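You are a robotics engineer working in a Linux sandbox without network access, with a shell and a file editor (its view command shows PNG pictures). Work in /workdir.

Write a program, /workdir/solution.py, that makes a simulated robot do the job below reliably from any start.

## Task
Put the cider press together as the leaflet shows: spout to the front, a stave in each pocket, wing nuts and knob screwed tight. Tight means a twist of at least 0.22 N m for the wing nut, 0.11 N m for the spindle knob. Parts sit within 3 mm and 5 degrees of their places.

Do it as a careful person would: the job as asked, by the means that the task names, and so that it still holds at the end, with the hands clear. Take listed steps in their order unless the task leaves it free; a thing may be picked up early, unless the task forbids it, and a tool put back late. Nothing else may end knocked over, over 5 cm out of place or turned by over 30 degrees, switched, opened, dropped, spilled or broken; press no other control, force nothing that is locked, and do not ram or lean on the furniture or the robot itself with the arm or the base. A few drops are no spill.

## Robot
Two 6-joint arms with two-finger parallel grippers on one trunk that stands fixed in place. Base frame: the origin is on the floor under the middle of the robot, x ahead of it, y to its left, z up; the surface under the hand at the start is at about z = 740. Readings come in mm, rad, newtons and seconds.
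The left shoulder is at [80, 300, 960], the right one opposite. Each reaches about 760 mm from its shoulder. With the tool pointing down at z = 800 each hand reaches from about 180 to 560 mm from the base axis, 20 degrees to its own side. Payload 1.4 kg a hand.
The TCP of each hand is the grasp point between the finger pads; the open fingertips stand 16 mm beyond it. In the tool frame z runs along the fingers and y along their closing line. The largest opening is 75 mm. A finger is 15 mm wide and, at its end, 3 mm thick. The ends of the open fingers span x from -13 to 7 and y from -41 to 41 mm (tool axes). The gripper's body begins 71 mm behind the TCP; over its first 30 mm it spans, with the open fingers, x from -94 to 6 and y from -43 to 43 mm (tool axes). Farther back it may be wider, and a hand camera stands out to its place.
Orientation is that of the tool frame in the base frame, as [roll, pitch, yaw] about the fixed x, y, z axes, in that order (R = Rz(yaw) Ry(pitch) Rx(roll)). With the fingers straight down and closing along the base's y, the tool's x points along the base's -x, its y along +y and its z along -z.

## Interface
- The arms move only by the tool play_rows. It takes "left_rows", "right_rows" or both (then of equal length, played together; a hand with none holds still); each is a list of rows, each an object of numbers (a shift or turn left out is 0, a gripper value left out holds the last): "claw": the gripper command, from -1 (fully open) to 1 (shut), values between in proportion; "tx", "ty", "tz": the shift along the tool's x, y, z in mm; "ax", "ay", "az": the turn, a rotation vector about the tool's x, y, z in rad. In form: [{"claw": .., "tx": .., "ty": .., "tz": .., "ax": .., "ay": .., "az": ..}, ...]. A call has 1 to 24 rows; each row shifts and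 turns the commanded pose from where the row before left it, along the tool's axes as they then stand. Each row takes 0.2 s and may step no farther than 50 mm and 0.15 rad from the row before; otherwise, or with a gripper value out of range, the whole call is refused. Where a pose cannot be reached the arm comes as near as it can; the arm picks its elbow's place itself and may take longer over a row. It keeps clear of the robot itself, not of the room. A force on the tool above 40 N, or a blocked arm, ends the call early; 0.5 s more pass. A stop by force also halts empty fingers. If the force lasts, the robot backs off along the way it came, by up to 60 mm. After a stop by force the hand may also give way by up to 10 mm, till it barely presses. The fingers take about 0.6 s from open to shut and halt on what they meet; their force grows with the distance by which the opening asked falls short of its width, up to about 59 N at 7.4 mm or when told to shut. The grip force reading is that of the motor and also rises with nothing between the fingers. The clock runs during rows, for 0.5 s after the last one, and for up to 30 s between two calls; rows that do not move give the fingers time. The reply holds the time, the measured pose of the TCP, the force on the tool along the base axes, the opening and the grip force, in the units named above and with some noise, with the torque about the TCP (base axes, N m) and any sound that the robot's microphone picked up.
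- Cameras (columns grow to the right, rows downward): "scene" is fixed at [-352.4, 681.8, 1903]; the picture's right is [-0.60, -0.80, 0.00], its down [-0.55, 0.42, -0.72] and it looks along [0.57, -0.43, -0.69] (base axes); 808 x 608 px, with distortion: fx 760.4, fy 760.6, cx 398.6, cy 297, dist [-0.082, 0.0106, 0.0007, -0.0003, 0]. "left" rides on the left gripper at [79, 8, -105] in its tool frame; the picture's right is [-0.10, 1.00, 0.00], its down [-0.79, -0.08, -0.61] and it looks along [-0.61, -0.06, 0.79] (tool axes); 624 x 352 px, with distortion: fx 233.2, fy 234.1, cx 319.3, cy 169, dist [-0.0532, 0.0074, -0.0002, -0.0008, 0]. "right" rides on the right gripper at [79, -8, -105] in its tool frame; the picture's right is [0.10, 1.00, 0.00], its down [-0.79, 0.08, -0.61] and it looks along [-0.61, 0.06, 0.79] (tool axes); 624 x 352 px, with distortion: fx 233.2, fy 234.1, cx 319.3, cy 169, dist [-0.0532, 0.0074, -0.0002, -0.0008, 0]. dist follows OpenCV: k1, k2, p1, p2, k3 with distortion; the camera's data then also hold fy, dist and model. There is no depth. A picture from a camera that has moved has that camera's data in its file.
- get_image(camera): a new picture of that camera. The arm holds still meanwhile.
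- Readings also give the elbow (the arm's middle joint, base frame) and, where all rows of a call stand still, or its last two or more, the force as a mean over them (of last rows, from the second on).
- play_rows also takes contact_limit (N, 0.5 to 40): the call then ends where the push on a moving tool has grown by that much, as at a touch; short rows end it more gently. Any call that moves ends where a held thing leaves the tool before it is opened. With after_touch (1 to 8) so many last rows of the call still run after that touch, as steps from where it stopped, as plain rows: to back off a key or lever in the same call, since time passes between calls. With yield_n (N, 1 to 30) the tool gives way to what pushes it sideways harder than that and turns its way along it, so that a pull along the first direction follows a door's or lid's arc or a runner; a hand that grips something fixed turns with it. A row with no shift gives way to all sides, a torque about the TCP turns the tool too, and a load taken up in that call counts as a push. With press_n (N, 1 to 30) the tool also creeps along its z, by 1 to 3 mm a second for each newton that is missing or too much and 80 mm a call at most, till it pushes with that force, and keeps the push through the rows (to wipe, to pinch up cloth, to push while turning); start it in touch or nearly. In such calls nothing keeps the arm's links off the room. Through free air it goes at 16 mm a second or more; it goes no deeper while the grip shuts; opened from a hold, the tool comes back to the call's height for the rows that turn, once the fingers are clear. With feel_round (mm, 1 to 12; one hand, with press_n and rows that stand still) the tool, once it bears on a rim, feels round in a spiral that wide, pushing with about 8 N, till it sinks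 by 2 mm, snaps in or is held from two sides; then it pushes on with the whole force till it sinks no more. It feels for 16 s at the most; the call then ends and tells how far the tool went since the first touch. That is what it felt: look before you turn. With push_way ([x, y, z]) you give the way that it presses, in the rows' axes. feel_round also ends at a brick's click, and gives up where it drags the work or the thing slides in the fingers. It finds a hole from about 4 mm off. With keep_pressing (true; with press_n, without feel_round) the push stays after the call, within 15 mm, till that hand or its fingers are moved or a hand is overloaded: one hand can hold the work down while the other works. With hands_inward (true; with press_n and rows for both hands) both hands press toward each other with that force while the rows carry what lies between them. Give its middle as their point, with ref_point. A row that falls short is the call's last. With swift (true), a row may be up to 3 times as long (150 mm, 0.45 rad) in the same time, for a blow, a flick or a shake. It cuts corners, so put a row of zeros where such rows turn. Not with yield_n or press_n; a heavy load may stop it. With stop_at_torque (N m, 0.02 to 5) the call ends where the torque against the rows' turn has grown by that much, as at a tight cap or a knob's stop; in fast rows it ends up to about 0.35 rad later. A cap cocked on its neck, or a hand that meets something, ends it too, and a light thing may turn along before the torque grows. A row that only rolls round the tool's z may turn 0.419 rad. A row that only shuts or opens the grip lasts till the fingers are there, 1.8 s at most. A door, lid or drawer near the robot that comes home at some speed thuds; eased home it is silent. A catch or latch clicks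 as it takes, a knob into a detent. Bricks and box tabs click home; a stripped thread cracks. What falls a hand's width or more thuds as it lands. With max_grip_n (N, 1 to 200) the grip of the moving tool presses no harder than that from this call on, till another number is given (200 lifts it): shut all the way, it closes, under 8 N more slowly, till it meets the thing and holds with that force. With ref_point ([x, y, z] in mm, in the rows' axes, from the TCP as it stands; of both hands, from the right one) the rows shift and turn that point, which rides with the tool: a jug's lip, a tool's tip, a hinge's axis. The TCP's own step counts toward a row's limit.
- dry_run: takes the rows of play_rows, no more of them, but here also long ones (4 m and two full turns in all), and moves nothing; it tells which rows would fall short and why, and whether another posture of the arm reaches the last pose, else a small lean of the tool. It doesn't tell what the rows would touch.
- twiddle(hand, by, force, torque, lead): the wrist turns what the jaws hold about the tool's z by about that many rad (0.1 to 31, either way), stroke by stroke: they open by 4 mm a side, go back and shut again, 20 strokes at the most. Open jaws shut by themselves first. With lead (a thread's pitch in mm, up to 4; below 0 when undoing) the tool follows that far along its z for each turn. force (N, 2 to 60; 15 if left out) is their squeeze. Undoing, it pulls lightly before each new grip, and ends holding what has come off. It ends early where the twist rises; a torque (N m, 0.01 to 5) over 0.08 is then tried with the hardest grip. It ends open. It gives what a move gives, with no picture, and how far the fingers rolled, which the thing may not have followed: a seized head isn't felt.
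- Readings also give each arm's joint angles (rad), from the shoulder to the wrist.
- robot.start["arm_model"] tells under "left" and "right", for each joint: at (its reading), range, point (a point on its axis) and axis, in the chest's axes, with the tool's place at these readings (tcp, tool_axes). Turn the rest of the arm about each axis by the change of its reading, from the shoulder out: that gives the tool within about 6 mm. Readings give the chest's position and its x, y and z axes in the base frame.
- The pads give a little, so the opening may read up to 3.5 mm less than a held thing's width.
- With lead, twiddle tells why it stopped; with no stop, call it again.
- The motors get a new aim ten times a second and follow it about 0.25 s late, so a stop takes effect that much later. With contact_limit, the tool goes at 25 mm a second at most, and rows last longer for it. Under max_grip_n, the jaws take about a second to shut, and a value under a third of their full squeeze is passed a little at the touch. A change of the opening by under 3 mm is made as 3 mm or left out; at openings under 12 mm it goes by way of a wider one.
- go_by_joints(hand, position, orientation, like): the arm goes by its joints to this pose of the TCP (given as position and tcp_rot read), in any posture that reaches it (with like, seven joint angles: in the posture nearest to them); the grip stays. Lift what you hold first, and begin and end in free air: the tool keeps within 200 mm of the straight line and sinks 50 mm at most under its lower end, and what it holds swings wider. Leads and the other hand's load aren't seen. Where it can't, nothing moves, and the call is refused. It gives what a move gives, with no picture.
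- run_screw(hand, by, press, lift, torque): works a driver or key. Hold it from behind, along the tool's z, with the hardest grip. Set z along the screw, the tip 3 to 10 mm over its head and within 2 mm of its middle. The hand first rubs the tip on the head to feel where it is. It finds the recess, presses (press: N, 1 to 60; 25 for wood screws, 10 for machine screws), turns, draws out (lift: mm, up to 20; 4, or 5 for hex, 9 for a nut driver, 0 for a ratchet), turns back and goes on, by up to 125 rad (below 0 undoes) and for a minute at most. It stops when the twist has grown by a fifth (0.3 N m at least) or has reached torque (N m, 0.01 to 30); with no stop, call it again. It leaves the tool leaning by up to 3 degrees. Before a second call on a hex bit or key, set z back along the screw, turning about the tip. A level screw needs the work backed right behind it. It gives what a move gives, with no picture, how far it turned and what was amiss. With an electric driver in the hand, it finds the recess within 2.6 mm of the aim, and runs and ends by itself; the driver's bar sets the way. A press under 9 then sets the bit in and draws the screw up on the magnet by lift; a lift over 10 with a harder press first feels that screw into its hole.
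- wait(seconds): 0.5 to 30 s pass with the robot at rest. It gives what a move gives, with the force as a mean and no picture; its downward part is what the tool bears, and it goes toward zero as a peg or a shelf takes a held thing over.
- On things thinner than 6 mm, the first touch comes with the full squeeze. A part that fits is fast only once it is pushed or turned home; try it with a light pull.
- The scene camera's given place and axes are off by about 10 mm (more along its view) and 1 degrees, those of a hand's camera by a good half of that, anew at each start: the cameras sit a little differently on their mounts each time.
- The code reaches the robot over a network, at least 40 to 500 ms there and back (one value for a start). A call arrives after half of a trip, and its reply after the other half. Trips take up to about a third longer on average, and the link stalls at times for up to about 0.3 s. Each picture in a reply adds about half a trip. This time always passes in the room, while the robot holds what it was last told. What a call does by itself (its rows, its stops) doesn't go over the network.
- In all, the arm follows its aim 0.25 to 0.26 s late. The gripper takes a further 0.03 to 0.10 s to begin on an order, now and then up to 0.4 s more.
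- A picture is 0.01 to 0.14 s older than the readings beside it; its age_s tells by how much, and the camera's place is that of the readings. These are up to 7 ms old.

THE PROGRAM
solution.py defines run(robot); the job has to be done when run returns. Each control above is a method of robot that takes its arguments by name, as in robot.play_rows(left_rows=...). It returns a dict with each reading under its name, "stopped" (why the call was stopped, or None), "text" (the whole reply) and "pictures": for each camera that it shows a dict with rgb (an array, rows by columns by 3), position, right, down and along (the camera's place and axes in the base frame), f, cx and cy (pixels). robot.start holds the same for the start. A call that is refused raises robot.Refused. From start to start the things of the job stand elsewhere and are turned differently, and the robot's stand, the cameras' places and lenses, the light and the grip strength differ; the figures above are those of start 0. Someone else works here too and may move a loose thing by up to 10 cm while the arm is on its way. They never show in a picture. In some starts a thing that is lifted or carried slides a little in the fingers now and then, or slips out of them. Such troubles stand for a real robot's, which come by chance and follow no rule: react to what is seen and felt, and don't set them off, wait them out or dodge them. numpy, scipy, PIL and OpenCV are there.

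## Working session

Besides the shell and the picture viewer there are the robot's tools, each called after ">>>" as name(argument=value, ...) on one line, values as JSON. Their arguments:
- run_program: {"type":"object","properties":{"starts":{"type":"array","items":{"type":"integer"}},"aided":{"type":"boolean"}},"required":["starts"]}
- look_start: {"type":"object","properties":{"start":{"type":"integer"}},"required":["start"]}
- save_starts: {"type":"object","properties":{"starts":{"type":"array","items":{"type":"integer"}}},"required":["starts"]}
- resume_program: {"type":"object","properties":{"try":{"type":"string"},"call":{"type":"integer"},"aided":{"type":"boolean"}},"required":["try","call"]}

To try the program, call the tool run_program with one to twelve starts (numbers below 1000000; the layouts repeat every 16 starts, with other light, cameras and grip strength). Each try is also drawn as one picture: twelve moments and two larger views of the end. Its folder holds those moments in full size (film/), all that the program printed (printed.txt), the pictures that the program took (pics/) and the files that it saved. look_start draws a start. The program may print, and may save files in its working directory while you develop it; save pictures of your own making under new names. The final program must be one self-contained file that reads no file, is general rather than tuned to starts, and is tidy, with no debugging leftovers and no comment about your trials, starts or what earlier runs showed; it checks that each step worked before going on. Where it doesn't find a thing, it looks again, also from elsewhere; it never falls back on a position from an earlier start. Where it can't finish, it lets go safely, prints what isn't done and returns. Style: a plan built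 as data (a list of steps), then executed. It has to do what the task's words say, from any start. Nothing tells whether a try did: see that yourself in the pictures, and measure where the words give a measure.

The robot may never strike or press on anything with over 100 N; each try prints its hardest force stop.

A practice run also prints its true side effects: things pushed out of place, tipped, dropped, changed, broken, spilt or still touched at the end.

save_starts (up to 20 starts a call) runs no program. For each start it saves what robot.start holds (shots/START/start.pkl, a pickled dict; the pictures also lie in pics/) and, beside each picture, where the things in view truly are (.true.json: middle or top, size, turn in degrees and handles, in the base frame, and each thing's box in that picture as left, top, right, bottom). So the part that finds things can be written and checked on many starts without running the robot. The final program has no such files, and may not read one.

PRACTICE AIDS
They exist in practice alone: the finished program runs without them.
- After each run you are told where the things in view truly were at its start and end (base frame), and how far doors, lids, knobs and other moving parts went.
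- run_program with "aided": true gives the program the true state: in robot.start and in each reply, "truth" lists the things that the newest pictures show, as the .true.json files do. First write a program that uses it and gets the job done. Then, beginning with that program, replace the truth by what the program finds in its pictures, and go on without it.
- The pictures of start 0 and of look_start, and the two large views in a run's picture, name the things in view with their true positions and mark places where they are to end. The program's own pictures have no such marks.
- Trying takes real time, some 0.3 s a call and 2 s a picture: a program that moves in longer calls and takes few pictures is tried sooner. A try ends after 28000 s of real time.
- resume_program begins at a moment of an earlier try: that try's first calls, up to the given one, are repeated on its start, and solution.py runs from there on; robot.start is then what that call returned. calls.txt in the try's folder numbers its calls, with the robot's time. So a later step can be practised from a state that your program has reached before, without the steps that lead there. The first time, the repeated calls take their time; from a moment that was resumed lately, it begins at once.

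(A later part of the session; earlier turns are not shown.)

```bash
cd /workdir && cat src/h_sight.py
```

```text
# ---------------------------------------------------------------- seeing and finding things

FLAT = spread((12, 12, 0.15), (0.1, 0.1, 12))
# How things may lie: their pose over the spot they rest on, the period of their yaw, and the doubt about the pose.
RESTS = {kind: [(np.eye(4), period * DEG, FLAT)] for kind, period in dict(
    base=0, pan=360, wheel=90, hoop=0, plate=0, knob=0, nut=180, rack=360, rest=180, cradle=180, stave=180,
    washer=0).items()}
RESTS["leaflet"] = [(np.eye(4), 0, spread((12, 12, 2), (0.5, 1, 12)))]
RESTS["nut"].append((shift(0, 5, 9.4) @ turn(0, PI / 2), 2 * PI, spread((12, 2, 12), (30, 12, 30))))
RESTS["stave"].append((shift(-50, 0, 4.6) @ turn(1, PI / 2), PI, spread((0.5, 12, 12), (12, 0.5, 0.5))))
RESTS["plate"].append((shift(-30, 0, 49.4) @ turn(1, 111 * DEG), 2 * PI, spread((4.5, 12, 11), (12, 1, 4))))
RESTS["yoke"] = [(shift(z=4), PI, spread((12, 12, 6), (8, 3, 12))),
                 (shift(-31, 0, 24) @ turn(1, PI / 2), 2 * PI, spread((10, 12, 12), (12, 6, 6)))]
# The heights above the table at which a fallen thing may lie, on or against another, and what they add to the doubt.
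FLOORS = ((0, spread(0, 0)), (10, spread(12, 14)), (25, spread(2, 1)))
# A pose for a sought thing: how much speaks for it, the doubt about it, and what the thing is then on.
Guess = collections.namedtuple("Guess", "merit pose doubt parent")
SURE, BEYOND_DOUBT, PAR, COLOUR, SHAKY = 3.0, 200.0, 0.5, 0.5, spread(1.5, 0.5)
PERCHED, CREPT = spread(1.2, (2, 2, 4)), spread(1.2, 0.8)
# These stand about square to the robot.
SQUARE_YAWS = {"base": degrees(-10, 10, 10), "leaflet": degrees(-24, 24, 6)}


@functools.lru_cache(None)
def sought_shape(kind, held):
    """A thing as it is sought: with what it holds, and the leaflet with the bare table at its foot."""
    pieces = list(SHAPES[kind].pieces)
    for name in held:
        pieces += [(apply(CONTENTS[kind][name], points), *rest) for points, *rest in shape_of(name).pieces]
    if kind == "leaflet":
        pieces.append(block((-45, -2), (-205, 205), (-1, 0), "table"))
    return Shape(pieces, SHAPES[kind].marks)


class View:
    """A picture from one camera, by which the belief is corrected and in which things are sought."""

    def __init__(self, belief, camera, data):
        self.belief, self.camera, self.picture, self.fits = belief, camera + " camera", Picture(data), {}
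        self.picture.table_tint, self.joints = belief.table_tints.get(self.camera), dict(belief.joints)
        self.robot = [item for name, item in belief.shapes(self.camera).items() if name not in belief.things()]

    @property
    def eye(self):
        """The camera's pose, by all that is known now, even if its arm has moved on."""
        belief, hand = self.belief, self.belief.parent[self.camera]
        if hand is None or belief.joints[hand] is self.joints[hand]:
            return belief.pose(self.camera)
        return belief.links_at(hand, self.joints[hand])[-1] @ belief.local[self.camera]

    def others(self, *names):
        back = inv(self.eye)
        return self.robot + [(shape_of(name), back @ self.belief.pose(name))
                             for name in self.belief.things() if name not in names]

    def fit_mount(self, hand):
        """Learn where the camera sits from its own wide open gripper."""
        pose, slopes, cov = self.belief.relation(hand, self.camera)
        fit = best_fit(self.picture, gripper_wire(hand), pose, cov, tries=8000, keep=6)
        if fit.support > 0.6:
            self.belief.accept(fit, slopes, cov)
        return fit.support > 0.6

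    def match(self, name, least=0.45, reach=None, slack=None, odds=5.0):
        """Fit one thing near where it is believed to be, and learn from the fit if it holds.

        Slack is the covariance of a shift that the thing may or may not have had.  It is taken on if it improves
        the score by the odds.
        """
        pose, slopes, cov = self.belief.relation(name, self.camera)

        def fitted(doubt):
            given = self.picture, shape_of(name), pose, doubt, self.others(name)
            fit = Fit(*given, reach=reach) if reach else best_fit(*given)
            fit.good = fit.seen >= 8 and fit.support > least + 1.5 / fit.seen and fit.surprise < 30
            return fit

        fit = fitted(cov)
        if slack is None and fit.surprise >= 30 and fit.support > least + 0.1:
            slack, odds = CREPT, 0.0
        if slack is not None:
            loose = fitted(cov + slack)
            better = loose.good and loose.score(least) > fit.score(least) + odds
            if better and not self.belief.clashes(name, self.eye @ loose.pose):
                self.belief.loosen(name, slack)
                fit, cov = loose, cov + slack
        if fit.good:
            self.belief.accept(fit, slopes, cov)
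        self.fits[name] = fit
        return fit.good

    def size_of(self, name):
        """How large a thing stands in the picture, in pixels."""
        points = apply(inv(self.eye) @ self.belief.pose(name), shape_of(name).cloud())
        pixels = self.picture.project(points)
        pixels = pixels[self.picture.shows(pixels) & (points[:, 2] > 20)]
        return length(np.ptp(pixels, axis=0)) if len(pixels) else 0.0

    def correct(self, wanted=(), skip=(), most=4):
        """Match the largest of the things in view, and then the wanted ones."""
        sizes = {name: self.size_of(name) for name in self.belief.things()
                 if name not in (*wanted, *skip, "leaflet")}
        for name in sorted(sizes, key=sizes.get, reverse=True)[:most + 3]:
            if most and sizes[name] > 25:
                most -= self.match(name)
        for name in wanted:
            self.match(name)

    def ground(self, area, height, step):
        """A level grid over an area: its points, their pixels, and which of them the picture shows."""
        grid = np.stack(np.meshgrid(*(np.arange(*span, step) for span in area), [height], indexing="ij"), -1)[:, :, 0]
        points = apply(inv(self.eye), grid)
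        pixels = self.picture.project(points)
        return grid, pixels, self.picture.shows(pixels) & (points[..., 2] > 20)

    def hidden(self):
        return cv2.dilate((paint(self.picture, self.robot) >= 0).astype(np.uint8), np.ones((5, 5))) > 0

    def table_pixels(self):
        """The rows and columns of a grid over the inner part of the table top."""
        _, pixels, shown = self.ground(self.belief.table * 0.8 + self.belief.table.mean(1)[:, None] * 0.2, TABLE, 4)
        return tuple(pixels[shown].astype(int).T[::-1])

    def learn_tint(self):
        """Learn how this camera shows the table top; all other colours are told beside that one."""
        seen = self.picture.tints[self.table_pixels()][~self.hidden[self.table_pixels()]]
        usual = np.abs(seen - np.median(seen, 0))[:, :2].max(1) < 0.06
        self.picture.table_tint = self.belief.table_tints[self.camera] = np.median(seen[usual], 0)

    def tint(self):
        """Each pixel's tints beside those of the table top around it."""
        tint = self.picture.tints - self.picture.table_tint
        bare = np.zeros(tint.shape[:2], np.float32)
        bare[self.table_pixels()] = 1
        small, local = tint[::6, ::6], 0
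        bare = (cv2.dilate(bare, np.ones((9, 9))) * ~self.hidden)[::6, ::6]
        for width in (16, 8):
            unlike = (((small - local) / np.float32((0.025, 0.03, 0.25))) ** 2).sum(2)
            weight = (bare * np.exp(-0.5 * unlike))[..., None]
            local = (cv2.GaussianBlur(small * weight, (0, 0), width) + 0.01 * local) / (
                cv2.GaussianBlur(weight, (0, 0), width)[..., None] + 0.01)
        return tint - cv2.resize(local, self.picture.size)

    def chances(self):
        return stuff_chances(self.tint)

    def find_table(self):
        """Learn roughly how far the table top reaches."""
        grid, pixels, shown = self.ground(((100, 1300), (-1000, 1100)), TABLE, 10)
        top = cv2.morphologyEx(((sample(self.chances[0], pixels) > 0.5) & shown).astype(np.uint8), cv2.MORPH_OPEN,
                               np.ones((4, 4)))
        labels = cv2.connectedComponents(top)[1]
        inner = np.unique(labels[(np.abs(grid[..., :2] - (550, 50)) < (200, 550)).all(2)])
        points = grid[np.isin(labels, inner[inner > 0])]
        self.belief.table = np.percentile(points[:, :2], (0.3, 99.7), axis=0).T

    def over_table(self):
        """Which pixels have the table top behind them and no piece of the robot in front."""
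        camera, (width, height) = self.eye, self.picture.size
        rays = self.picture.rays(np.mgrid[1.5:height:4, 1.5:width:4][::-1].transpose(1, 2, 0)) @ camera[:3, :3].T
        spots = camera[:2, 3] + rays[:, :2] * ((TABLE - camera[2, 3]) / np.minimum(rays[:, 2], -1e-3))[:, None]
        inside = (np.abs(spots - self.belief.table.mean(1)) < np.ptp(self.belief.table, axis=1) / 2).all(1)
        inside = cv2.resize(inside.reshape(len(np.arange(1.5, height, 4)), -1).astype(np.uint8), (width, height))
        return (inside > 0) & ~self.hidden

    def evidence(self, shape, others):
        """For each stuff of a shape, how much each pixel speaks for it beside the others; and which pixels lie open."""
        known, speaks = cv2.dilate(paint(self.picture, others[len(self.robot):]), np.ones((3, 3))), {}
        explained = np.take_along_axis(self.chances, np.maximum(known, 0)[None], 0)[0]
        for stuff in set(map(STUFFS.index, shape.stuffs)):
            own = self.chances[stuff]
            worth = np.where(known >= 0, np.maximum(own - explained, 0), 1.5 * own - 0.5 * self.chances[0] - 0.5)
            speaks[stuff] = (worth * self.over_table).astype(np.float32)
        return speaks, (known < 0) & self.over_table

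    def slide(self, shape, pose, evidence, reach):
        """The best level shift of a pose by colour, within reach: its worth, the pose, and the open pixels on it."""
        speaks, free = evidence
        camera = self.eye
        seen = inv(camera) @ pose
        middle = apply(seen, shape.middle)
        margin = math.ceil(reach * self.picture.focal[0] / max(middle[2], 50))
        pixels = self.picture.project(apply(seen, shape.points))
        low = np.clip(pixels.min(0), -margin, self.picture.size).astype(int)
        size = np.clip(pixels.max(0) + 2, 0, self.picture.size + margin).astype(int) - low
        if size.min() < 2:
            return -np.inf, pose, 0, 0
        canvas = paint(self.picture, [(shape, seen)], low, size)
        cut = np.float32([[1, 0, margin - low[0]], [0, 1, margin - low[1]]])
        worth = np.zeros((2 * margin + 1,) * 2)
        for stuff in speaks:
            window = cv2.warpAffine(speaks[stuff], cut, size + 2 * margin, flags=cv2.INTER_NEAREST)
            worth += cv2.matchTemplate(window, (canvas == stuff).astype(np.float32), cv2.TM_CCORR)
        best = np.array(np.unravel_index(worth.argmax(), worth.shape)[::-1])
        cut[:, 2] -= best
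        open_ = cv2.warpAffine(free.astype(np.uint8), cut, size, flags=cv2.INTER_NEAREST)[canvas >= 0].sum()
        ray = camera[:3, :3] @ self.picture.rays(self.picture.project(middle) + best - margin)[0]
        was = apply(pose, shape.middle)
        now = camera[:3, 3] + ray * (was[2] - camera[2, 3]) / min(ray[2], -0.05)
        return worth.max(), shift(*(now - was)) @ pose, open_, (canvas >= 0).sum()

    def spots(self, shape, evidence, area, height, most):
        """Where in an area the most of a shape's colours lie."""
        step = shape.radius / 8
        grid, pixels, shown = self.ground(area, height, step)
        main = STUFFS.index(shape.stuffs[0])
        mass = cv2.GaussianBlur(np.maximum(sample(evidence[0][main], pixels), 0) * shown, (0, 0), 3.5)
        out = []
        while len(out) < most and mass.max() > 0.03:
            out.append(grid.reshape(-1, 3)[mass.argmax()])
            mass[np.linalg.norm(grid - out[-1], axis=2) < shape.radius] = 0
        return out

    def guesses(self, kind, shape, evidence, area, floor):
        """Poses on a floor at which the colours speak for a shape, each with the doubt about it."""
        spots = self.spots(shape, evidence, area, floor + shape.middle[2] / 2, 4)
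        for rest, period, doubt in RESTS[kind]:
            rough, tried = [], []
            for spot, yaw in itertools.product(spots, SQUARE_YAWS.get(kind, np.arange(0, period + 0.01, 0.21))):
                pose = stand(0, 0, floor, yaw) @ rest
                pose[:2, 3] += spot[:2] - apply(pose, shape.middle)[:2]
                rough.append(self.slide(shape, pose, evidence, 0.7 * shape.radius + 5)[:2])
            for worth, pose in sorted(rough, key=lambda item: -item[0]):
                if len(tried) < 5 and worth > 0 and all(np.greater(gap(pose, p), (10, 0.3)).any() for p in tried):
                    tried.append(pose)
                    yield self.slide(shape, pose, evidence, 0.2 * shape.radius)[1], doubt


class Search:
    """The search for a thing in some views: each gives guesses by its colours, and all together weigh them."""

    def __init__(self, belief, name):
        self.belief, self.name, self.kind = belief, name, kind_of(name)
        self.held = tuple(child for child in CONTENTS.get(name, ()) if belief.parent.get(child, name) == name)
        self.shape, self.views, self.guesses = sought_shape(self.kind, self.held), [], []

    def add(self, view):
        """Weigh the guesses in one more view."""
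        others = view.others(self.name, *self.held)
        self.views.insert(0, (view, view.evidence(self.shape, others), others))
        self.guesses = [self.weigh(guess, self.views[:1]) for guess in self.guesses]

    def scan(self, view, area=None, floors=FLOORS[:1]):
        """Take in the guesses that one of the views gives within an area."""
        views = sorted(self.views, key=lambda item: item[0] is not view)
        area = self.belief.table if area is None else area
        for height, give in floors:
            for pose, doubt in view.guesses(self.kind, self.shape, views[0][1], area, TABLE + height):
                if not any(self.alike(pose, other.pose) for other in self.guesses if other.merit > SURE):
                    guess = self.weigh(Guess(0.0, pose, (doubt + give) / 4, None), views)
                    if guess.merit > -SURE and not self.floats(guess.pose):
                        self.guesses.append(guess)

    def propose(self, parent, local, doubt):
        self.guesses.append(self.weigh(Guess(0.0, self.belief.pose(parent) @ local, doubt, parent), self.views))

    def alike(self, pose, other):
        shape = shape_of(self.name)
        return shape.distances(apply(inv(other) @ pose, shape.cloud())).max() < 5

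    def floats(self, pose):
        """Whether a thing at a pose would lie in the table, or above it with nothing under it."""
        shape = shape_of(self.name)
        height = apply(pose, shape.points)[:, 2].min() - TABLE
        room = Room(self.belief, "left", [self.name, *self.held], False)
        return height < -8 or height > 6 and room.distances(apply(pose, shape.cloud())).min() > 6

    def weigh(self, guess, views):
        """A guess, refined view by view and with the merit that their edges and colours add."""
        merit, pose, doubt, parent = guess
        for view, evidence, others in views:
            if merit < -SURE:
                break
            eye = view.eye
            fit = best_fit(view.picture, self.shape, inv(eye) @ pose, doubt + SHAKY, others, 1000, 2)
            if fit.seen >= 6:
                worth, _, open_, whole = view.slide(self.shape, eye @ fit.pose, evidence, 0)
                merit += fit.score(PAR - COLOUR * (worth - 0.3 * open_) / max(open_, 0.45 * whole, 1))
                if fit.support > 0.4:
                    gain = doubt @ np.linalg.inv(doubt + SHAKY + spread(0.02, 0.01))
                    left = np.linalg.inv(np.linalg.inv(doubt + SHAKY + spread(0.02, 0.01)) + FIT_TRUST * fit.info)
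                    pose, doubt = pose @ step_of(gain @ fit.offset), doubt - gain @ (doubt - left @ gain.T)
        return Guess(merit, pose, doubt, parent)

    def best(self):
        """The guess with the most merit, if that is enough."""
        guesses = sorted((guess for guess in self.guesses if guess.merit > SURE), key=lambda guess: -guess.merit)
        return next((guess for guess in guesses if not self.belief.clashes(self.name, guess.pose)), None)

    def settle(self):
        """The belief takes over the best guess; the answer says whether there is one."""
        belief, name, guess = self.belief, self.name, self.best()
        if guess is None:
            return False
        self.guesses = [other for other in self.guesses if not self.alike(other.pose, guess.pose)]
        belief.add(name, guess.parent, inv(belief.pose(guess.parent)) @ guess.pose, 4 * guess.doubt)
        if guess.parent is None:
            doubt = 200 if len(self.views) == 1 else 2
            belief.loosen(name, spread((doubt, doubt, 0), 0), shift(*guess.pose[:3, 3]))
        for child in self.held:
            belief.add(child, name, CONTENTS[name][child], spread((0.6, 0.6, 0.3), (0.5, 0.5, 1)))
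        for member in (name, *self.held):
            self.views[0][0].match(member, 0.35, 1.2)
        return True
```

```bash
cd /workdir && cat src/f_belief.py src/e_parts.py src/m_steps.py
```

```text
# ---------------------------------------------------------------- what is believed to be where

# An arm's errors: joint offsets, sag of joints 2 to 5 per N m, play of joints 1 and 5, shift and lean of its foot.
ERROR_MEAN = np.r_[np.zeros(6), np.array([0.03, 0.03, 0.45, 0.45, -0.08, -0.05]) * DEG, 0, 0, 0, 0, -0.5 * DEG]
ERROR_DOUBT = np.r_[np.array([1, 1.3, 1.3, 2.5, 2.5, 2.5, 0.04, 0.08, 0.25, 0.3, 0.06, 0.05]) * DEG,
                    20, 20, 20, 0.7 * DEG, 0.7 * DEG]
LINK_WEIGHTS = ((1, (0, 0, 130), 14.7), (2, (-55, 0, 130), 9.8), (3, (0, 0, 40), 3.9), (4, (0, 0, 20), 3.9),
                (5, (10, 0, 75), 6.9))
UNEXPLAINED = spread(0.55, 0.14)
FIT_FLOOR, FIT_TRUST = spread(0.12, 0.12), 0.2


class Belief:
    """A Kalman filter over the arms' errors and a tree of poses: hands, cameras and things.

    Each pose is kept in its parent's frame, with its error as a small step in its own axes.
    """

    def __init__(self):
        self.cov, self.slots = np.zeros((0, 0)), {}
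        self.local, self.parent, self.tools = {}, {}, {}
        self.errors = {hand: ERROR_MEAN.copy() for hand in HANDS}
        self.play = {hand: np.zeros(6) for hand in HANDS}
        self.weights = dict(WEIGHTS)
        self.joints, self.opening = {}, {}
        self.table, self.table_tints = np.array([(200.0, 900.0), (-600.0, 700.0)]), {}

    def begin(self, reply, scene):
        for hand in HANDS:
            self.grow(hand + " errors", np.diag(ERROR_DOUBT ** 2))
            self.add(hand, None, np.eye(4), UNEXPLAINED)
            self.add(hand + " camera", hand, camera_mount(hand), spread((3, 3.3, 7), 0.35))
            self.joints[hand] = joints_for(hand, tool_read(reply, hand))
        self.read(reply)
        for hand in HANDS:
            self.pin(hand, None, tool_read(reply, hand), spread(3, 1000))
        axes, _, back = np.linalg.svd(np.c_[scene["right"], scene["down"], scene["along"]])
        self.add("scene camera", None, frame(axes @ back, scene["position"]), spread((8, 8, 16), 0.9))

    def grow(self, name, cov):
        old = len(self.cov)
        self.slots.setdefault(name, slice(old, old + len(cov)))
        self.cov = np.pad(self.cov, (0, max(0, self.slots[name].stop - old)))
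        self.cov[self.slots[name]] = self.cov[:, self.slots[name]] = 0
        self.cov[self.slots[name], self.slots[name]] = cov

    def add(self, name, parent, local, cov):
        self.grow(name, cov)
        self.parent[name], self.local[name] = parent, local

    def forget(self, name):
        for child in self.children(name):
            self.hang(child, None)
        self.local.pop(name, None)
        self.parent.pop(name, None)

    def lose(self, name):
        """Nothing is known of a thing but over which spot it last was; it is kept out of the way, under the table."""
        self.local[name] = moved(self.local[name], (TABLE - 200 - self.middle(name)[2]) * UP)

    def is_lost(self, name):
        return name not in self.local or self.middle(name)[2] < TABLE - 100

    def things(self):
        return [name for name in self.local if kind_of(name) in SHAPES]

    def children(self, parent):
        return [name for name in self.things() if self.parent[name] == parent]

    def read(self, reply):
        """Take in the readings; the farther an arm went, the less of its unexplained error is left."""
        for hand in HANDS:
            joints, slot = joints_for(hand, tool_read(reply, hand)), self.slots[hand]
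            went = joints - self.joints[hand]
            kept = math.exp(-length(went) / 0.25 - 0.15 * min(length(went) / 0.008, 1))
            self.local[hand] = step_of(six_of(self.local[hand]) * kept)
            self.cov[slot] *= kept
            self.cov[:, slot] *= kept
            self.cov[slot, slot] += (1 - kept ** 2) * UNEXPLAINED
            self.play[hand] = np.clip(self.play[hand] + went / (0.1 * DEG), -1, 1)
            self.joints[hand], self.opening[hand] = joints, reply[hand + "_grip_width"]
        self.tools = {}

    def load(self, hand):
        """The weight that a hand carries, and where it acts in the tool's frame."""
        for name in self.children(hand) if self.opening[hand] > EMPTY else ():
            return self.weights[kind_of(name)], apply(self.local[name], shape_of(name).middle * UP * 0.8)
        return 0.0, np.zeros(3)

    def joint_terms(self, hand, joints):
        """How the first twelve errors turn the joints (6 by 12)."""
        frames = links(hand, joints)
        weight, centre = self.load(hand)
        twists, torques = joint_twists(frames), np.zeros(6)
        for link, centre, weight in (*LINK_WEIGHTS, (6, centre, weight)):
            x, y, _ = apply(frames[link], centre)
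            torques[:link + 1] += weight / 1000 * (x * twists[4] - y * twists[3] - twists[2])[:link + 1]
        return np.c_[np.eye(6), np.diag(torques)[:, 1:5], np.diag(self.play[hand])[:, [0, 4]]]

    def foot(self, hand):
        errors, at = self.errors[hand], shift(*shoulder(hand))
        return at @ step_of(np.r_[errors[12:], 0]) @ inv(at)

    def arm(self, hand):
        """The true frames of an arm's links and tool, and how the tool moves with the arm's errors."""
        if hand not in self.tools:
            joints, errors = self.joints[hand], self.errors[hand]
            terms, lost = self.joint_terms(hand, joints), lengthwise(joints)
            foot = moved(self.foot(hand), -lost @ errors[12:15])
            frames = [foot @ f for f in links(hand, joints + terms @ errors[:12])]
            slopes = np.c_[joint_twists(frames) @ terms, adjoint(shift(*shoulder(hand)))[:, :5]]
            slopes[:3, 12:15] -= lost
            self.tools[hand] = frames, slopes
        return self.tools[hand]

    def joints_to_read(self, hand, poses):
        """Roughly what the joints read when the tool truly is at a pose, or at each of many."""
        terms = self.joint_terms(hand, self.joints[hand])
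        return joints_for(hand, inv(self.foot(hand)) @ poses @ inv(self.local[hand])) - terms @ self.errors[hand][:12]

    def links_at(self, hand, joints):
        """Roughly the true frames of the links at other readings."""
        terms, foot = self.joint_terms(hand, joints if joints.ndim == 1 else self.joints[hand]), self.foot(hand)
        return [foot @ f for f in links(hand, joints + terms @ self.errors[hand][:12])]

    def spare_reach(self, hand, joints):
        """How much farther than at such readings an arm could truly reach."""
        bend = joints[..., 2] - FOREARM_BEND
        along = (turn(2, joints[..., 0]) @ turn(1, joints[..., 1] + bend / 2))[..., :3, 2]
        return 514 - 516 * np.cos(bend / 2) - 0.42 * np.maximum(along @ self.errors[hand][12:15], 0)

    def reading_for(self, hand, pose):
        """What the tool reads when it truly is at a pose."""
        errors, joints = self.errors[hand], self.joints_to_read(hand, pose)
        for _ in range(3):
            foot = moved(self.foot(hand), -lengthwise(np.maximum(joints, (-PI, -PI, 0.45, 0, 0, 0))) @ errors[12:15])
            bent = self.joint_terms(hand, joints) @ errors[:12]
            joints = joints_for(hand, inv(foot) @ pose @ inv(self.local[hand])) - bent
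        return links(hand, joints)[-1]

    def pose(self, name):
        if name is None:
            return np.eye(4)
        return (self.arm(name)[0][-1] if name in HANDS else self.pose(self.parent[name])) @ self.local[name]

    def middle(self, name):
        return apply(self.pose(name), shape_of(name).middle)

    def slopes(self, name):
        """How a pose moves, as a twist in the base frame, with each number of the state."""
        if name is None:
            return np.zeros((6, len(self.cov)))
        out = self.slopes(self.parent[name])
        out[:, self.slots[name]] += adjoint(self.pose(name))
        if name in HANDS:
            out[:, self.slots[name + " errors"]] = self.arm(name)[1]
        return out

    def relation(self, name, origin):
        """A pose in the frame of another, how it moves with the state, and its covariance."""
        pose = self.pose(name)
        slopes = adjoint(inv(pose)) @ (self.slopes(name) - self.slopes(origin))
        return inv(self.pose(origin)) @ pose, slopes, slopes @ self.cov @ slopes.T

    def learn(self, slopes, info, pull):
        """The Kalman update, for a measurement given by its information and its pull."""
        gain = self.cov @ slopes.T @ np.linalg.inv(np.eye(6) + info @ slopes @ self.cov @ slopes.T)
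        change = gain @ pull
        self.cov -= gain @ info @ slopes @ self.cov
        self.cov = (self.cov + self.cov.T) / 2
        for name in self.local:
            self.local[name] = self.local[name] @ step_of(change[self.slots[name]])
        for hand in HANDS:
            if hand in self.local:
                self.errors[hand] += change[self.slots[hand + " errors"]]
        self.tools = {}

    def pin(self, name, origin, measured, cov):
        """Learn that a pose, in the frame of another, is about as given."""
        pose, slopes, _ = self.relation(name, origin)
        info = np.linalg.inv(cov)
        self.learn(slopes, info, info @ six_of(inv(pose) @ measured))

    def accept(self, fit, slopes, cov):
        floor = FIT_TRUST * np.linalg.inv(np.eye(6) + FIT_TRUST * fit.info @ FIT_FLOOR)
        pull = (fit.info + np.linalg.inv(cov + spread(0.02, 0.01))) @ fit.offset
        self.learn(slopes, floor @ fit.info, floor @ pull)

    def hang(self, name, parent):
        """From now on a thing rides with another parent."""
        pose, slopes, cov = self.relation(name, parent)
        slot, row = self.slots[name], slopes @ self.cov
        self.cov[slot], self.cov[:, slot] = row, row.T
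        self.cov[slot, slot] = cov
        self.parent[name], self.local[name], self.tools = parent, pose, {}

    def own_axes(self, name, cov, axes):
        """A covariance given in the axes of some pose, in those of a thing."""
        into = adjoint(inv(self.pose(name)) @ axes)
        return into @ cov @ into.T

    def loosen(self, name, cov, axes=None):
        """A thing may have moved in its parent's frame; cov is in its own axes, or in those of the pose given."""
        self.cov[self.slots[name], self.slots[name]] += cov if axes is None else self.own_axes(name, cov, axes)

    def clashes(self, name, pose):
        """Whether a thing at a pose would lie deep in another, where one of its kind is, or off its hand's pads."""
        if (hand := self.parent.get(name)) in HANDS:
            pads = PAD + np.outer((-0.5, 0.5), (0, self.opening[hand], 0))
            if shape_of(name).distances(apply(inv(pose) @ self.pose(hand), pads)).max() > 10:
                return True
        points, middle = apply(pose, shape_of(name).cloud()), apply(pose, shape_of(name).middle)
        return any((shape_of(other).distances(apply(inv(self.pose(other)), points)) < -3).mean() > 0.15
                   or kind_of(other) == kind_of(name) and length(self.middle(other) - middle) < 12
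                   for other in self.things() if other != name)

    def shapes(self, camera=None):
        """Every thing and every piece of the robot with its pose, as a camera would see them."""
        out = {name: (shape_of(name), self.pose(name)) for name in self.things()}
        out["trunk"] = TRUNK, np.eye(4)
        for hand in HANDS:
            own = camera == hand + " camera"
            out[hand] = gripper_shape(round(self.opening[hand]), 1.0 if own else 2.0), self.pose(hand)
            if not own:
                out.update({(hand, link): (shape, self.arm(hand)[0][link]) for link, shape in LIMBS.items()})
        back = inv(self.pose(camera))
        return {name: (shape, back @ pose) for name, (shape, pose) in out.items()}
# ---------------------------------------------------------------- the parts

POST_Y, POST_TOP, BASE_TOP, YOKE_TOP, SPINDLE_TOP = 102.0, 215.7, 24.8, 43.6, 102.4
POCKET_ANGLES = degrees(0, 320, 40)
# How far the table top reaches, in x and y, round the base that is screwed to it.
TABLE_ROUND_BASE = np.array([(-210, 490), (-695, 695)])


def base_shape():
    pieces, marks, solids = [block((-79.4, 79.4), (-127.2, 127.2), (0, 24.4), "oak")], [], []
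    for side in (-1, 1):
        pieces.append(lathe([(7.9, 24.4), (7.9, 173.7), (5.9, 175.7), (4.8, 175.7), (4.8, POST_TOP)], "steel",
                            shift(0, side * POST_Y), 20))
        marks += [mark for x in (-64.1, 64.1) for mark in circle(4.5, shift(x, side * 111.5, 24.4), 10)]
        solids += [ring(0, 8, 24, 176, side * POST_Y), ring(0, 5, 176, 216, side * POST_Y)]
    return Shape(pieces, marks, solids + [box((-80, 80), (-128, 128), (0, BASE_TOP))])


def pan_shape():
    """The spout points toward -x."""
    pieces = [tube(76.95, 79.95, 0, 23.3, "red", n=54, notch=8 / 77), prism(polygon(24, 77.5), 0.5, 3.2, "red"),
              prism(polygon(9, 50.3), 3.2, 21, "red"), block((-103.8, -77), (-11, 11), (0, 3.2), "red")]
    near, far = apply(turn(2, -20 * DEG), [(50.3, 16.45, 0), (61.3, 16.45, 0)])[:, :2]
    for angle in POCKET_ANGLES:
        pieces.append(block((61.5, 64.75), (-10.85, 10.85), (3.2, 21), "red", turn(2, angle)))
        pieces.append(prism([near, far, far * (1, -1), near * (1, -1)], 3.2, 21, "red", turn(2, angle + 20 * DEG)))
    pieces += [block((-16.9, 16.9), (77, 117.9), (11.7, 21), "red", turn(2, angle)) for angle in (0, PI)]
    pieces += [block((-103.8, -78), ys, (0, 14.8), "red") for ys in ((8, 11), (-11, -8))]
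    marks = circle(9, shift(0, POST_Y, 21)) + circle(9, shift(0, -POST_Y, 21))
    return Shape(pieces, marks, [ring(77, 80, 0, 24), ring(0, 80, 0, 4), ring(0, 65, 0, 21),
                                 box((-17, 17), (80, 118), (12, 21)), box((-17, 17), (-118, -80), (12, 21)),
                                 box((-104, -80), (-11, 11), (0, 15))])


def yoke_shape():
    pieces = [block((-16.8, 16.8), (-122, 122), (18.1, 43.6), "oak"),
              prism(polygon(6, 13.4, PI / 6), 43.6, 52, "brass"),
              lathe([(7.2, 0), (7.2, 77), (11, 77), (11, 79.5), (3.7, 79.5), (3.7, SPINDLE_TOP)], "steel", n=16),
              block((-4.8, 4.8), (-4.8, 4.8), (79.5, 93.2), "steel")]
    marks = [mark for y in (-POST_Y, POST_Y) for z in (18.1, 43.6) for mark in circle(5.5, shift(0, y, z), 14)]
    return Shape(pieces, marks, [box((-17, 17), (-122, 122), (18, 44)), ring(0, 14.5, 44, 52), ring(0, 7.2, 0, 77),
                                 ring(0, 11, 77, 79.5), ring(0, 5, 79, SPINDLE_TOP)])


def wheel_shape():
    pieces = [lathe([(48 + 5.75 * math.cos(a), 5.5 + 5.75 * math.sin(a)) for a in degrees(0, 330, 30)], "green",
                    n=40, hollow=True), tube(5.5 * 2 ** 0.5, 11.85 * 2 ** 0.5, 0, 13, "green", turn(2, PI / 4), 4)]
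    pieces += [block((11.85, 48), (-3.5, 3.5), (2.2, 8.5), "green", turn(2, a)) for a in degrees(0, 270, 90)]
    return Shape(pieces, (), [ring(42.5, 53.5, 0, 11), box((-12, 12), (-12, 12), (0, 13)),
                              box((-45, 45), (-3.5, 3.5), (2, 8.5)), box((-3.5, 3.5), (-45, 45), (2, 8.5))])


def nut_shape():
    wing = [(7.5, 0), (22.6, 12.8), (22, 21), (15, 21.8), (7.5, 9.4)]
    pieces = [prism(wing, -1.8, 1.8, "brass", turn(2, angle) @ turn(0, PI / 2)) for angle in (0, PI)]
    return Shape(pieces + [tube(5.25, 9.4, 0, 10, "brass", n=20)], (),
                 [ring(0, 9.4, 0, 10), box((9, 22.6), (-1.8, 1.8), (4, 22)), box((-22.6, -9), (-1.8, 1.8), (4, 22))])


def leaflet_shape():
    board = block((0, 3), (-205, 205), (0, 296), "paper", turn(1, 30 * DEG))
    steps = [box((0.577 * z, 185), (-207, 207), (z, z + 32)) for z in range(0, 256, 32)]
    return Shape([board, block((3, 185), (-205, 205), (0, 2), "paper")], (), steps)


SHAPES = {
    "base": base_shape(), "pan": pan_shape(), "yoke": yoke_shape(), "wheel": wheel_shape(), "nut": nut_shape(),
    "stave": Shape([block((-4.6, 4.6), (-15.6, 15.6), (0, 99.8), "oak")], (), [box((-5, 5), (-16, 16), (0, 100))]),
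    "hoop": Shape([lathe([(64, 0), (67, 0), (67, 20.4), (53.3, 20.4), (53.3, 17.4), (64, 17.4)], "steel", n=54,
                         hollow=True)], (), [ring(64, 67, 0, 20.4), ring(53.3, 67, 17.4, 20.4)]),
    "plate": Shape([lathe([(47, 0), (47, 15.4), (14.8, 15.4), (14.8, 99.3)], "oak", n=36)],
                   circle(10.7, shift(0, 0, 99.3)), [ring(0, 47, 0, 16), ring(0, 15, 0, 100)]),
    "washer": Shape([tube(5.5, 12.5, 0, 1.9, "steel", n=24)], (), [ring(0, 12.5, 0, 2)]),
    "knob": Shape([lathe([(13, 0)] + [(13 * math.cos(a), 13 + 9.5 * math.sin(a)) for a in degrees(0, 84, 14)],
                         "black", n=20)], (), [ring(0, 13, 0, 22.5)]),
    "rack": boxes("pine", ((-59.7, 59.7), (-84.8, 84.8), (0, 25.5))),
    "rest": boxes("pine", ((-17.8, 17.8), (-50, 50), (0, 5.4)), ((-15.9, 15.9), (22.2, 29.8), (5.4, 13.6)),
                  ((-15.9, 15.9), (-29.8, -22.2), (5.4, 13.6))),
    "cradle": boxes("pine", ((-23.8, 23.8), (-50.3, 50.3), (0, 5.4)), ((-23.8, 23.8), (50.3, 69.9), (0, 27.3)),
                    ((-23.8, 23.8), (-69.9, -50.3), (0, 27.3))),
    "leaflet": leaflet_shape()}

WEIGHTS = dict(pan=5.3, stave=0.22, hoop=2.8, plate=1.2, yoke=3.7, washer=0.06, nut=0.35, wheel=2.6, knob=0.15)
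STAVES = tuple(f"stave {k + 1}" for k in range(9))
WASHERS, NUTS = ("washer 1", "washer 2"), ("nut 1", "nut 2")
PARTS = ("pan", *STAVES, "hoop", "plate", "yoke", *WASHERS, *NUTS, "wheel", "knob")
# What the rack and the washers' rest hold, and where.
CONTENTS = {
    "rack": dict(zip(STAVES, [stand(-33, y, 6, PI / 2) for y in range(-68, 69, 34)]
                     + [stand(33, y, 6, PI / 2) for y in range(-51, 52, 34)])),
    "rest": dict(zip(WASHERS, (shift(0, -26, 14), shift(0, 26, 14))))}


def kind_of(name):
    return name.split()[0]


def shape_of(name):
    return SHAPES[kind_of(name)]
# ---------------------------------------------------------------- the plan

# A step puts a thing on another: the seats it may take, the yaws it may have there, how far above its seat it first
# meets what it goes onto or into, how far above the seat it may be let go, the twist it must take (N m), and the
# parts with some play that are then checked for being in the middle of it.
Step = collections.namedtuple("Step", "name on seats yaws entry drops torque trued", defaults=((0,), 0.0, ()))
YOKE_SEAT = 158.0
POCKETS = [turn(2, angle) @ shift(56, 0, 3.2) for angle in POCKET_ANGLES]
POSTS = [shift(0, side * POST_Y, YOKE_SEAT + YOKE_TOP) for side in (1, -1)]
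ON_WASHERS = [post @ shift(z=2.5) for post in POSTS]
THREADED = ("nut", "knob")

PLAN = [
    Step("pan", "base", [shift(z=25.8)], [0], 178.2),
    *(Step("stave", "pan", POCKETS, ALONG, 17.8, (0, 4, 8, 12, 14)) for _ in POCKETS),
    Step("hoop", "pan", [shift(z=86)], ALL_ROUND, 17.4, (8, 11), trued=["hoop"]),
    Step("plate", "pan", [shift(z=21.8)], ALL_ROUND, 84.6, trued=["plate", "hoop"]),
    Step("yoke", "base", [shift(z=YOKE_SEAT)], ALONG, 39.6, trued=["hoop"]),
    *(Step("washer", "base", POSTS, ALL_ROUND, 14.1, (5, 7, 9)) for _ in POSTS),
    # Both nuts are started before either is tightened, so that a jolt cannot throw a washer off its post.
    *(Step("nut", "base", ON_WASHERS, ALL_ROUND, 11.6, (9,), torque, ["hoop"] if torque else ())
      for torque in (0, 0.22) for _ in POSTS),
    Step("wheel", "yoke", [shift(z=80)], degrees(0, 270, 90), 22.4, trued=["wheel"]),
    Step("knob", "yoke", [shift(z=93.7)], ALL_ROUND, 9.0, (6,), 0.11)]
HOVER = 9.0
# Nothing but care keeps these on the press's axis: how far from it they may be seen.
CENTRED = {"hoop": 2.1, "plate": 1.8}


def seat_places(step, seats):
    twist = 0.8 * (step.name in THREADED)
    return [Place(step.on, seat @ stand(0, 0, drop, yaw), step.entry - drop + HOVER, drop, twist,
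                  (drop - step.drops[0]) / 4, True) for seat in seats for yaw in step.yaws for drop in step.drops]


def on_axis(belief, pose):
    """A pose on the pan, shifted to midway between the pan's axis and the base's."""
    return moved(pose, (inv(belief.local["pan"]) / 2 - pose)[:3, 3] * LEVEL)


def pocket_order(belief, stave, step):
    """The order of the pockets, planned backward: the one that is easiest beside all the others comes last."""
    pan, left, order = belief.pose(step.on), list(step.seats), []
    while left:
        left.sort(key=lambda seat: (pan @ seat)[0, 3])
        costs = []
        while len(costs) < len(left) and min(costs, default=np.inf) > 4:
            seat = left[len(costs)]
            standing = [(shape_of(stave), pan @ other) for other in left if other is not seat]
            found = Transfers(belief, stave, seat_places(step, [seat]), standing, without=STAVES).search()
            costs.append(found.cost if found else 100)
        order.insert(0, left.pop(int(np.argmin(costs))))
    return order
```

```bash
cd /workdir && cat > dev/t93.py <<'EOF'
"""A sheet of pictures of a run: RUN n1 n2 ..."""
import sys,glob,cv2,numpy as np
d='/workdir/runs/'+sys.argv[1].replace(':','_start');ims=[]
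for n in sys.argv[2:]:
    f=glob.glob(d+f'/pics/{n}_*.png')[0];im=cv2.resize(cv2.imread(f),(624,352));cv2.putText(im,f.split('/')[-1],(5,16),0,.6,(0,0,255),2);ims.append(im)
while len(ims)%3: ims.append(ims[0]*0)
cv2.imwrite('/workdir/view/a.png',np.vstack([np.hstack(ims[k:k+3]) for k in range(0,len(ims),3)]))
EOF
python dev/t93.py 055:168 447 450 453 456 458 464 472 476 478 481 484 486
```

```text
(no output)
```

View /workdir/view/a.png

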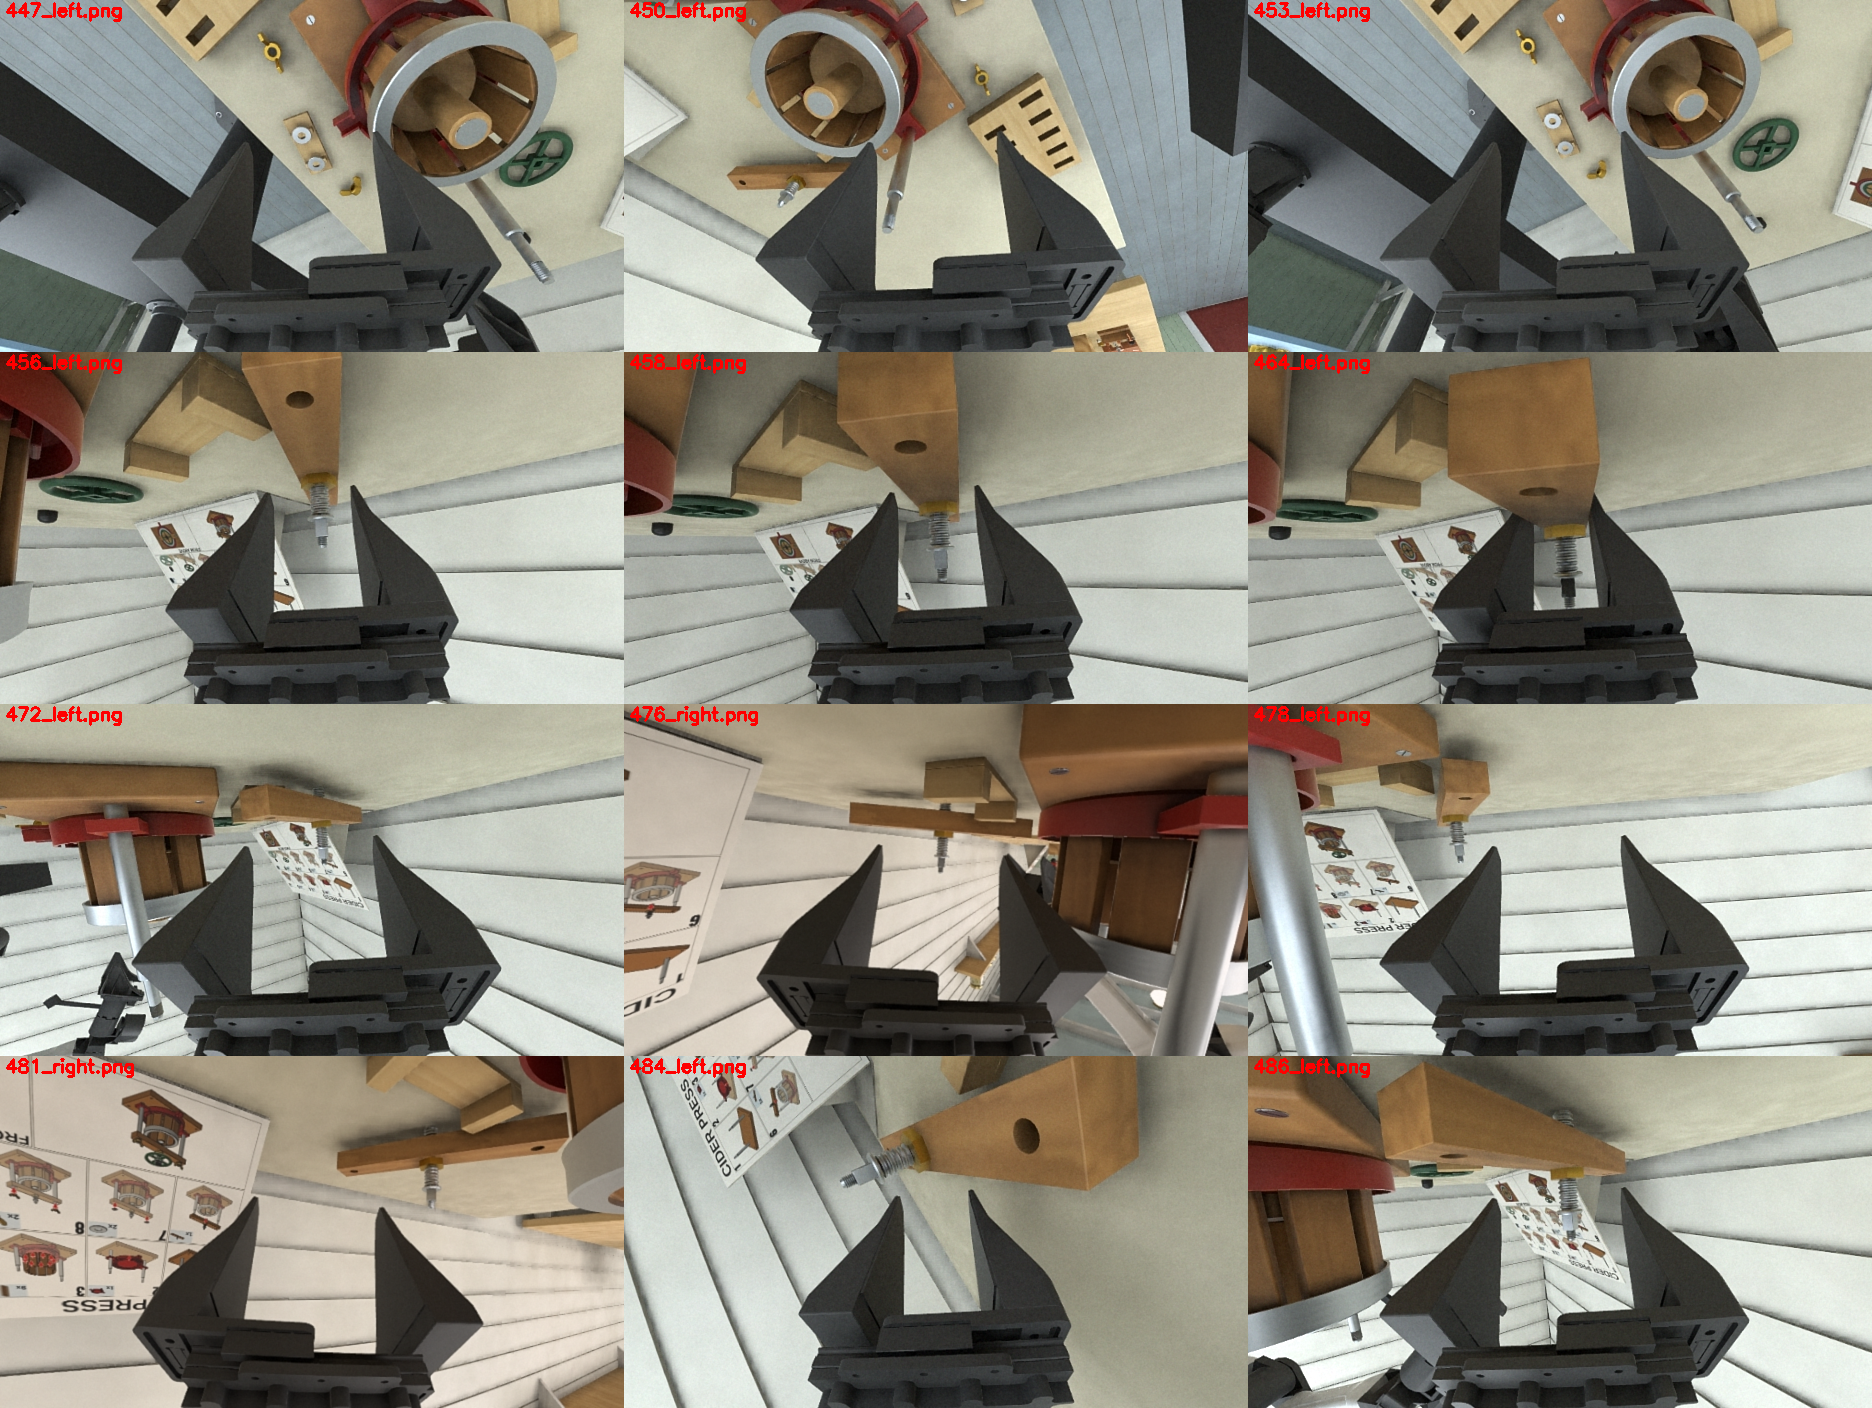

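```bash
cd /workdir && python dev/t93.py 055:168 488 490 493 497 499 502 504 506 508 510 512 514 516 519 521; cp view/a.png view/b.png; ls runs/055_start168/film; cat runs/055_start168/pics/484_left.json
```

```text
00_0s.png
01_35s.png
02_94s.png
03_123s.png
04_183s.png
05_286s.png
06_354s.png
07_494s.png
08_618s.png
09_769s.png
10_1071s.png
11_1155s.png
{"position": [557.9, 231.6, 854.8], "right": [-0.2079, 0.469, -0.8583], "down": [0.2358, 0.8757, 0.4213], "along": [0.9493, -0.1148, -0.2926], "f": 233.2, "cx": 319.3, "cy": 169.0, "fy": 234.1, "dist": [-0.0532, 0.0074, -0.0002, -0.0008, 0], "model": "radial", "age_s": 0.024}
```

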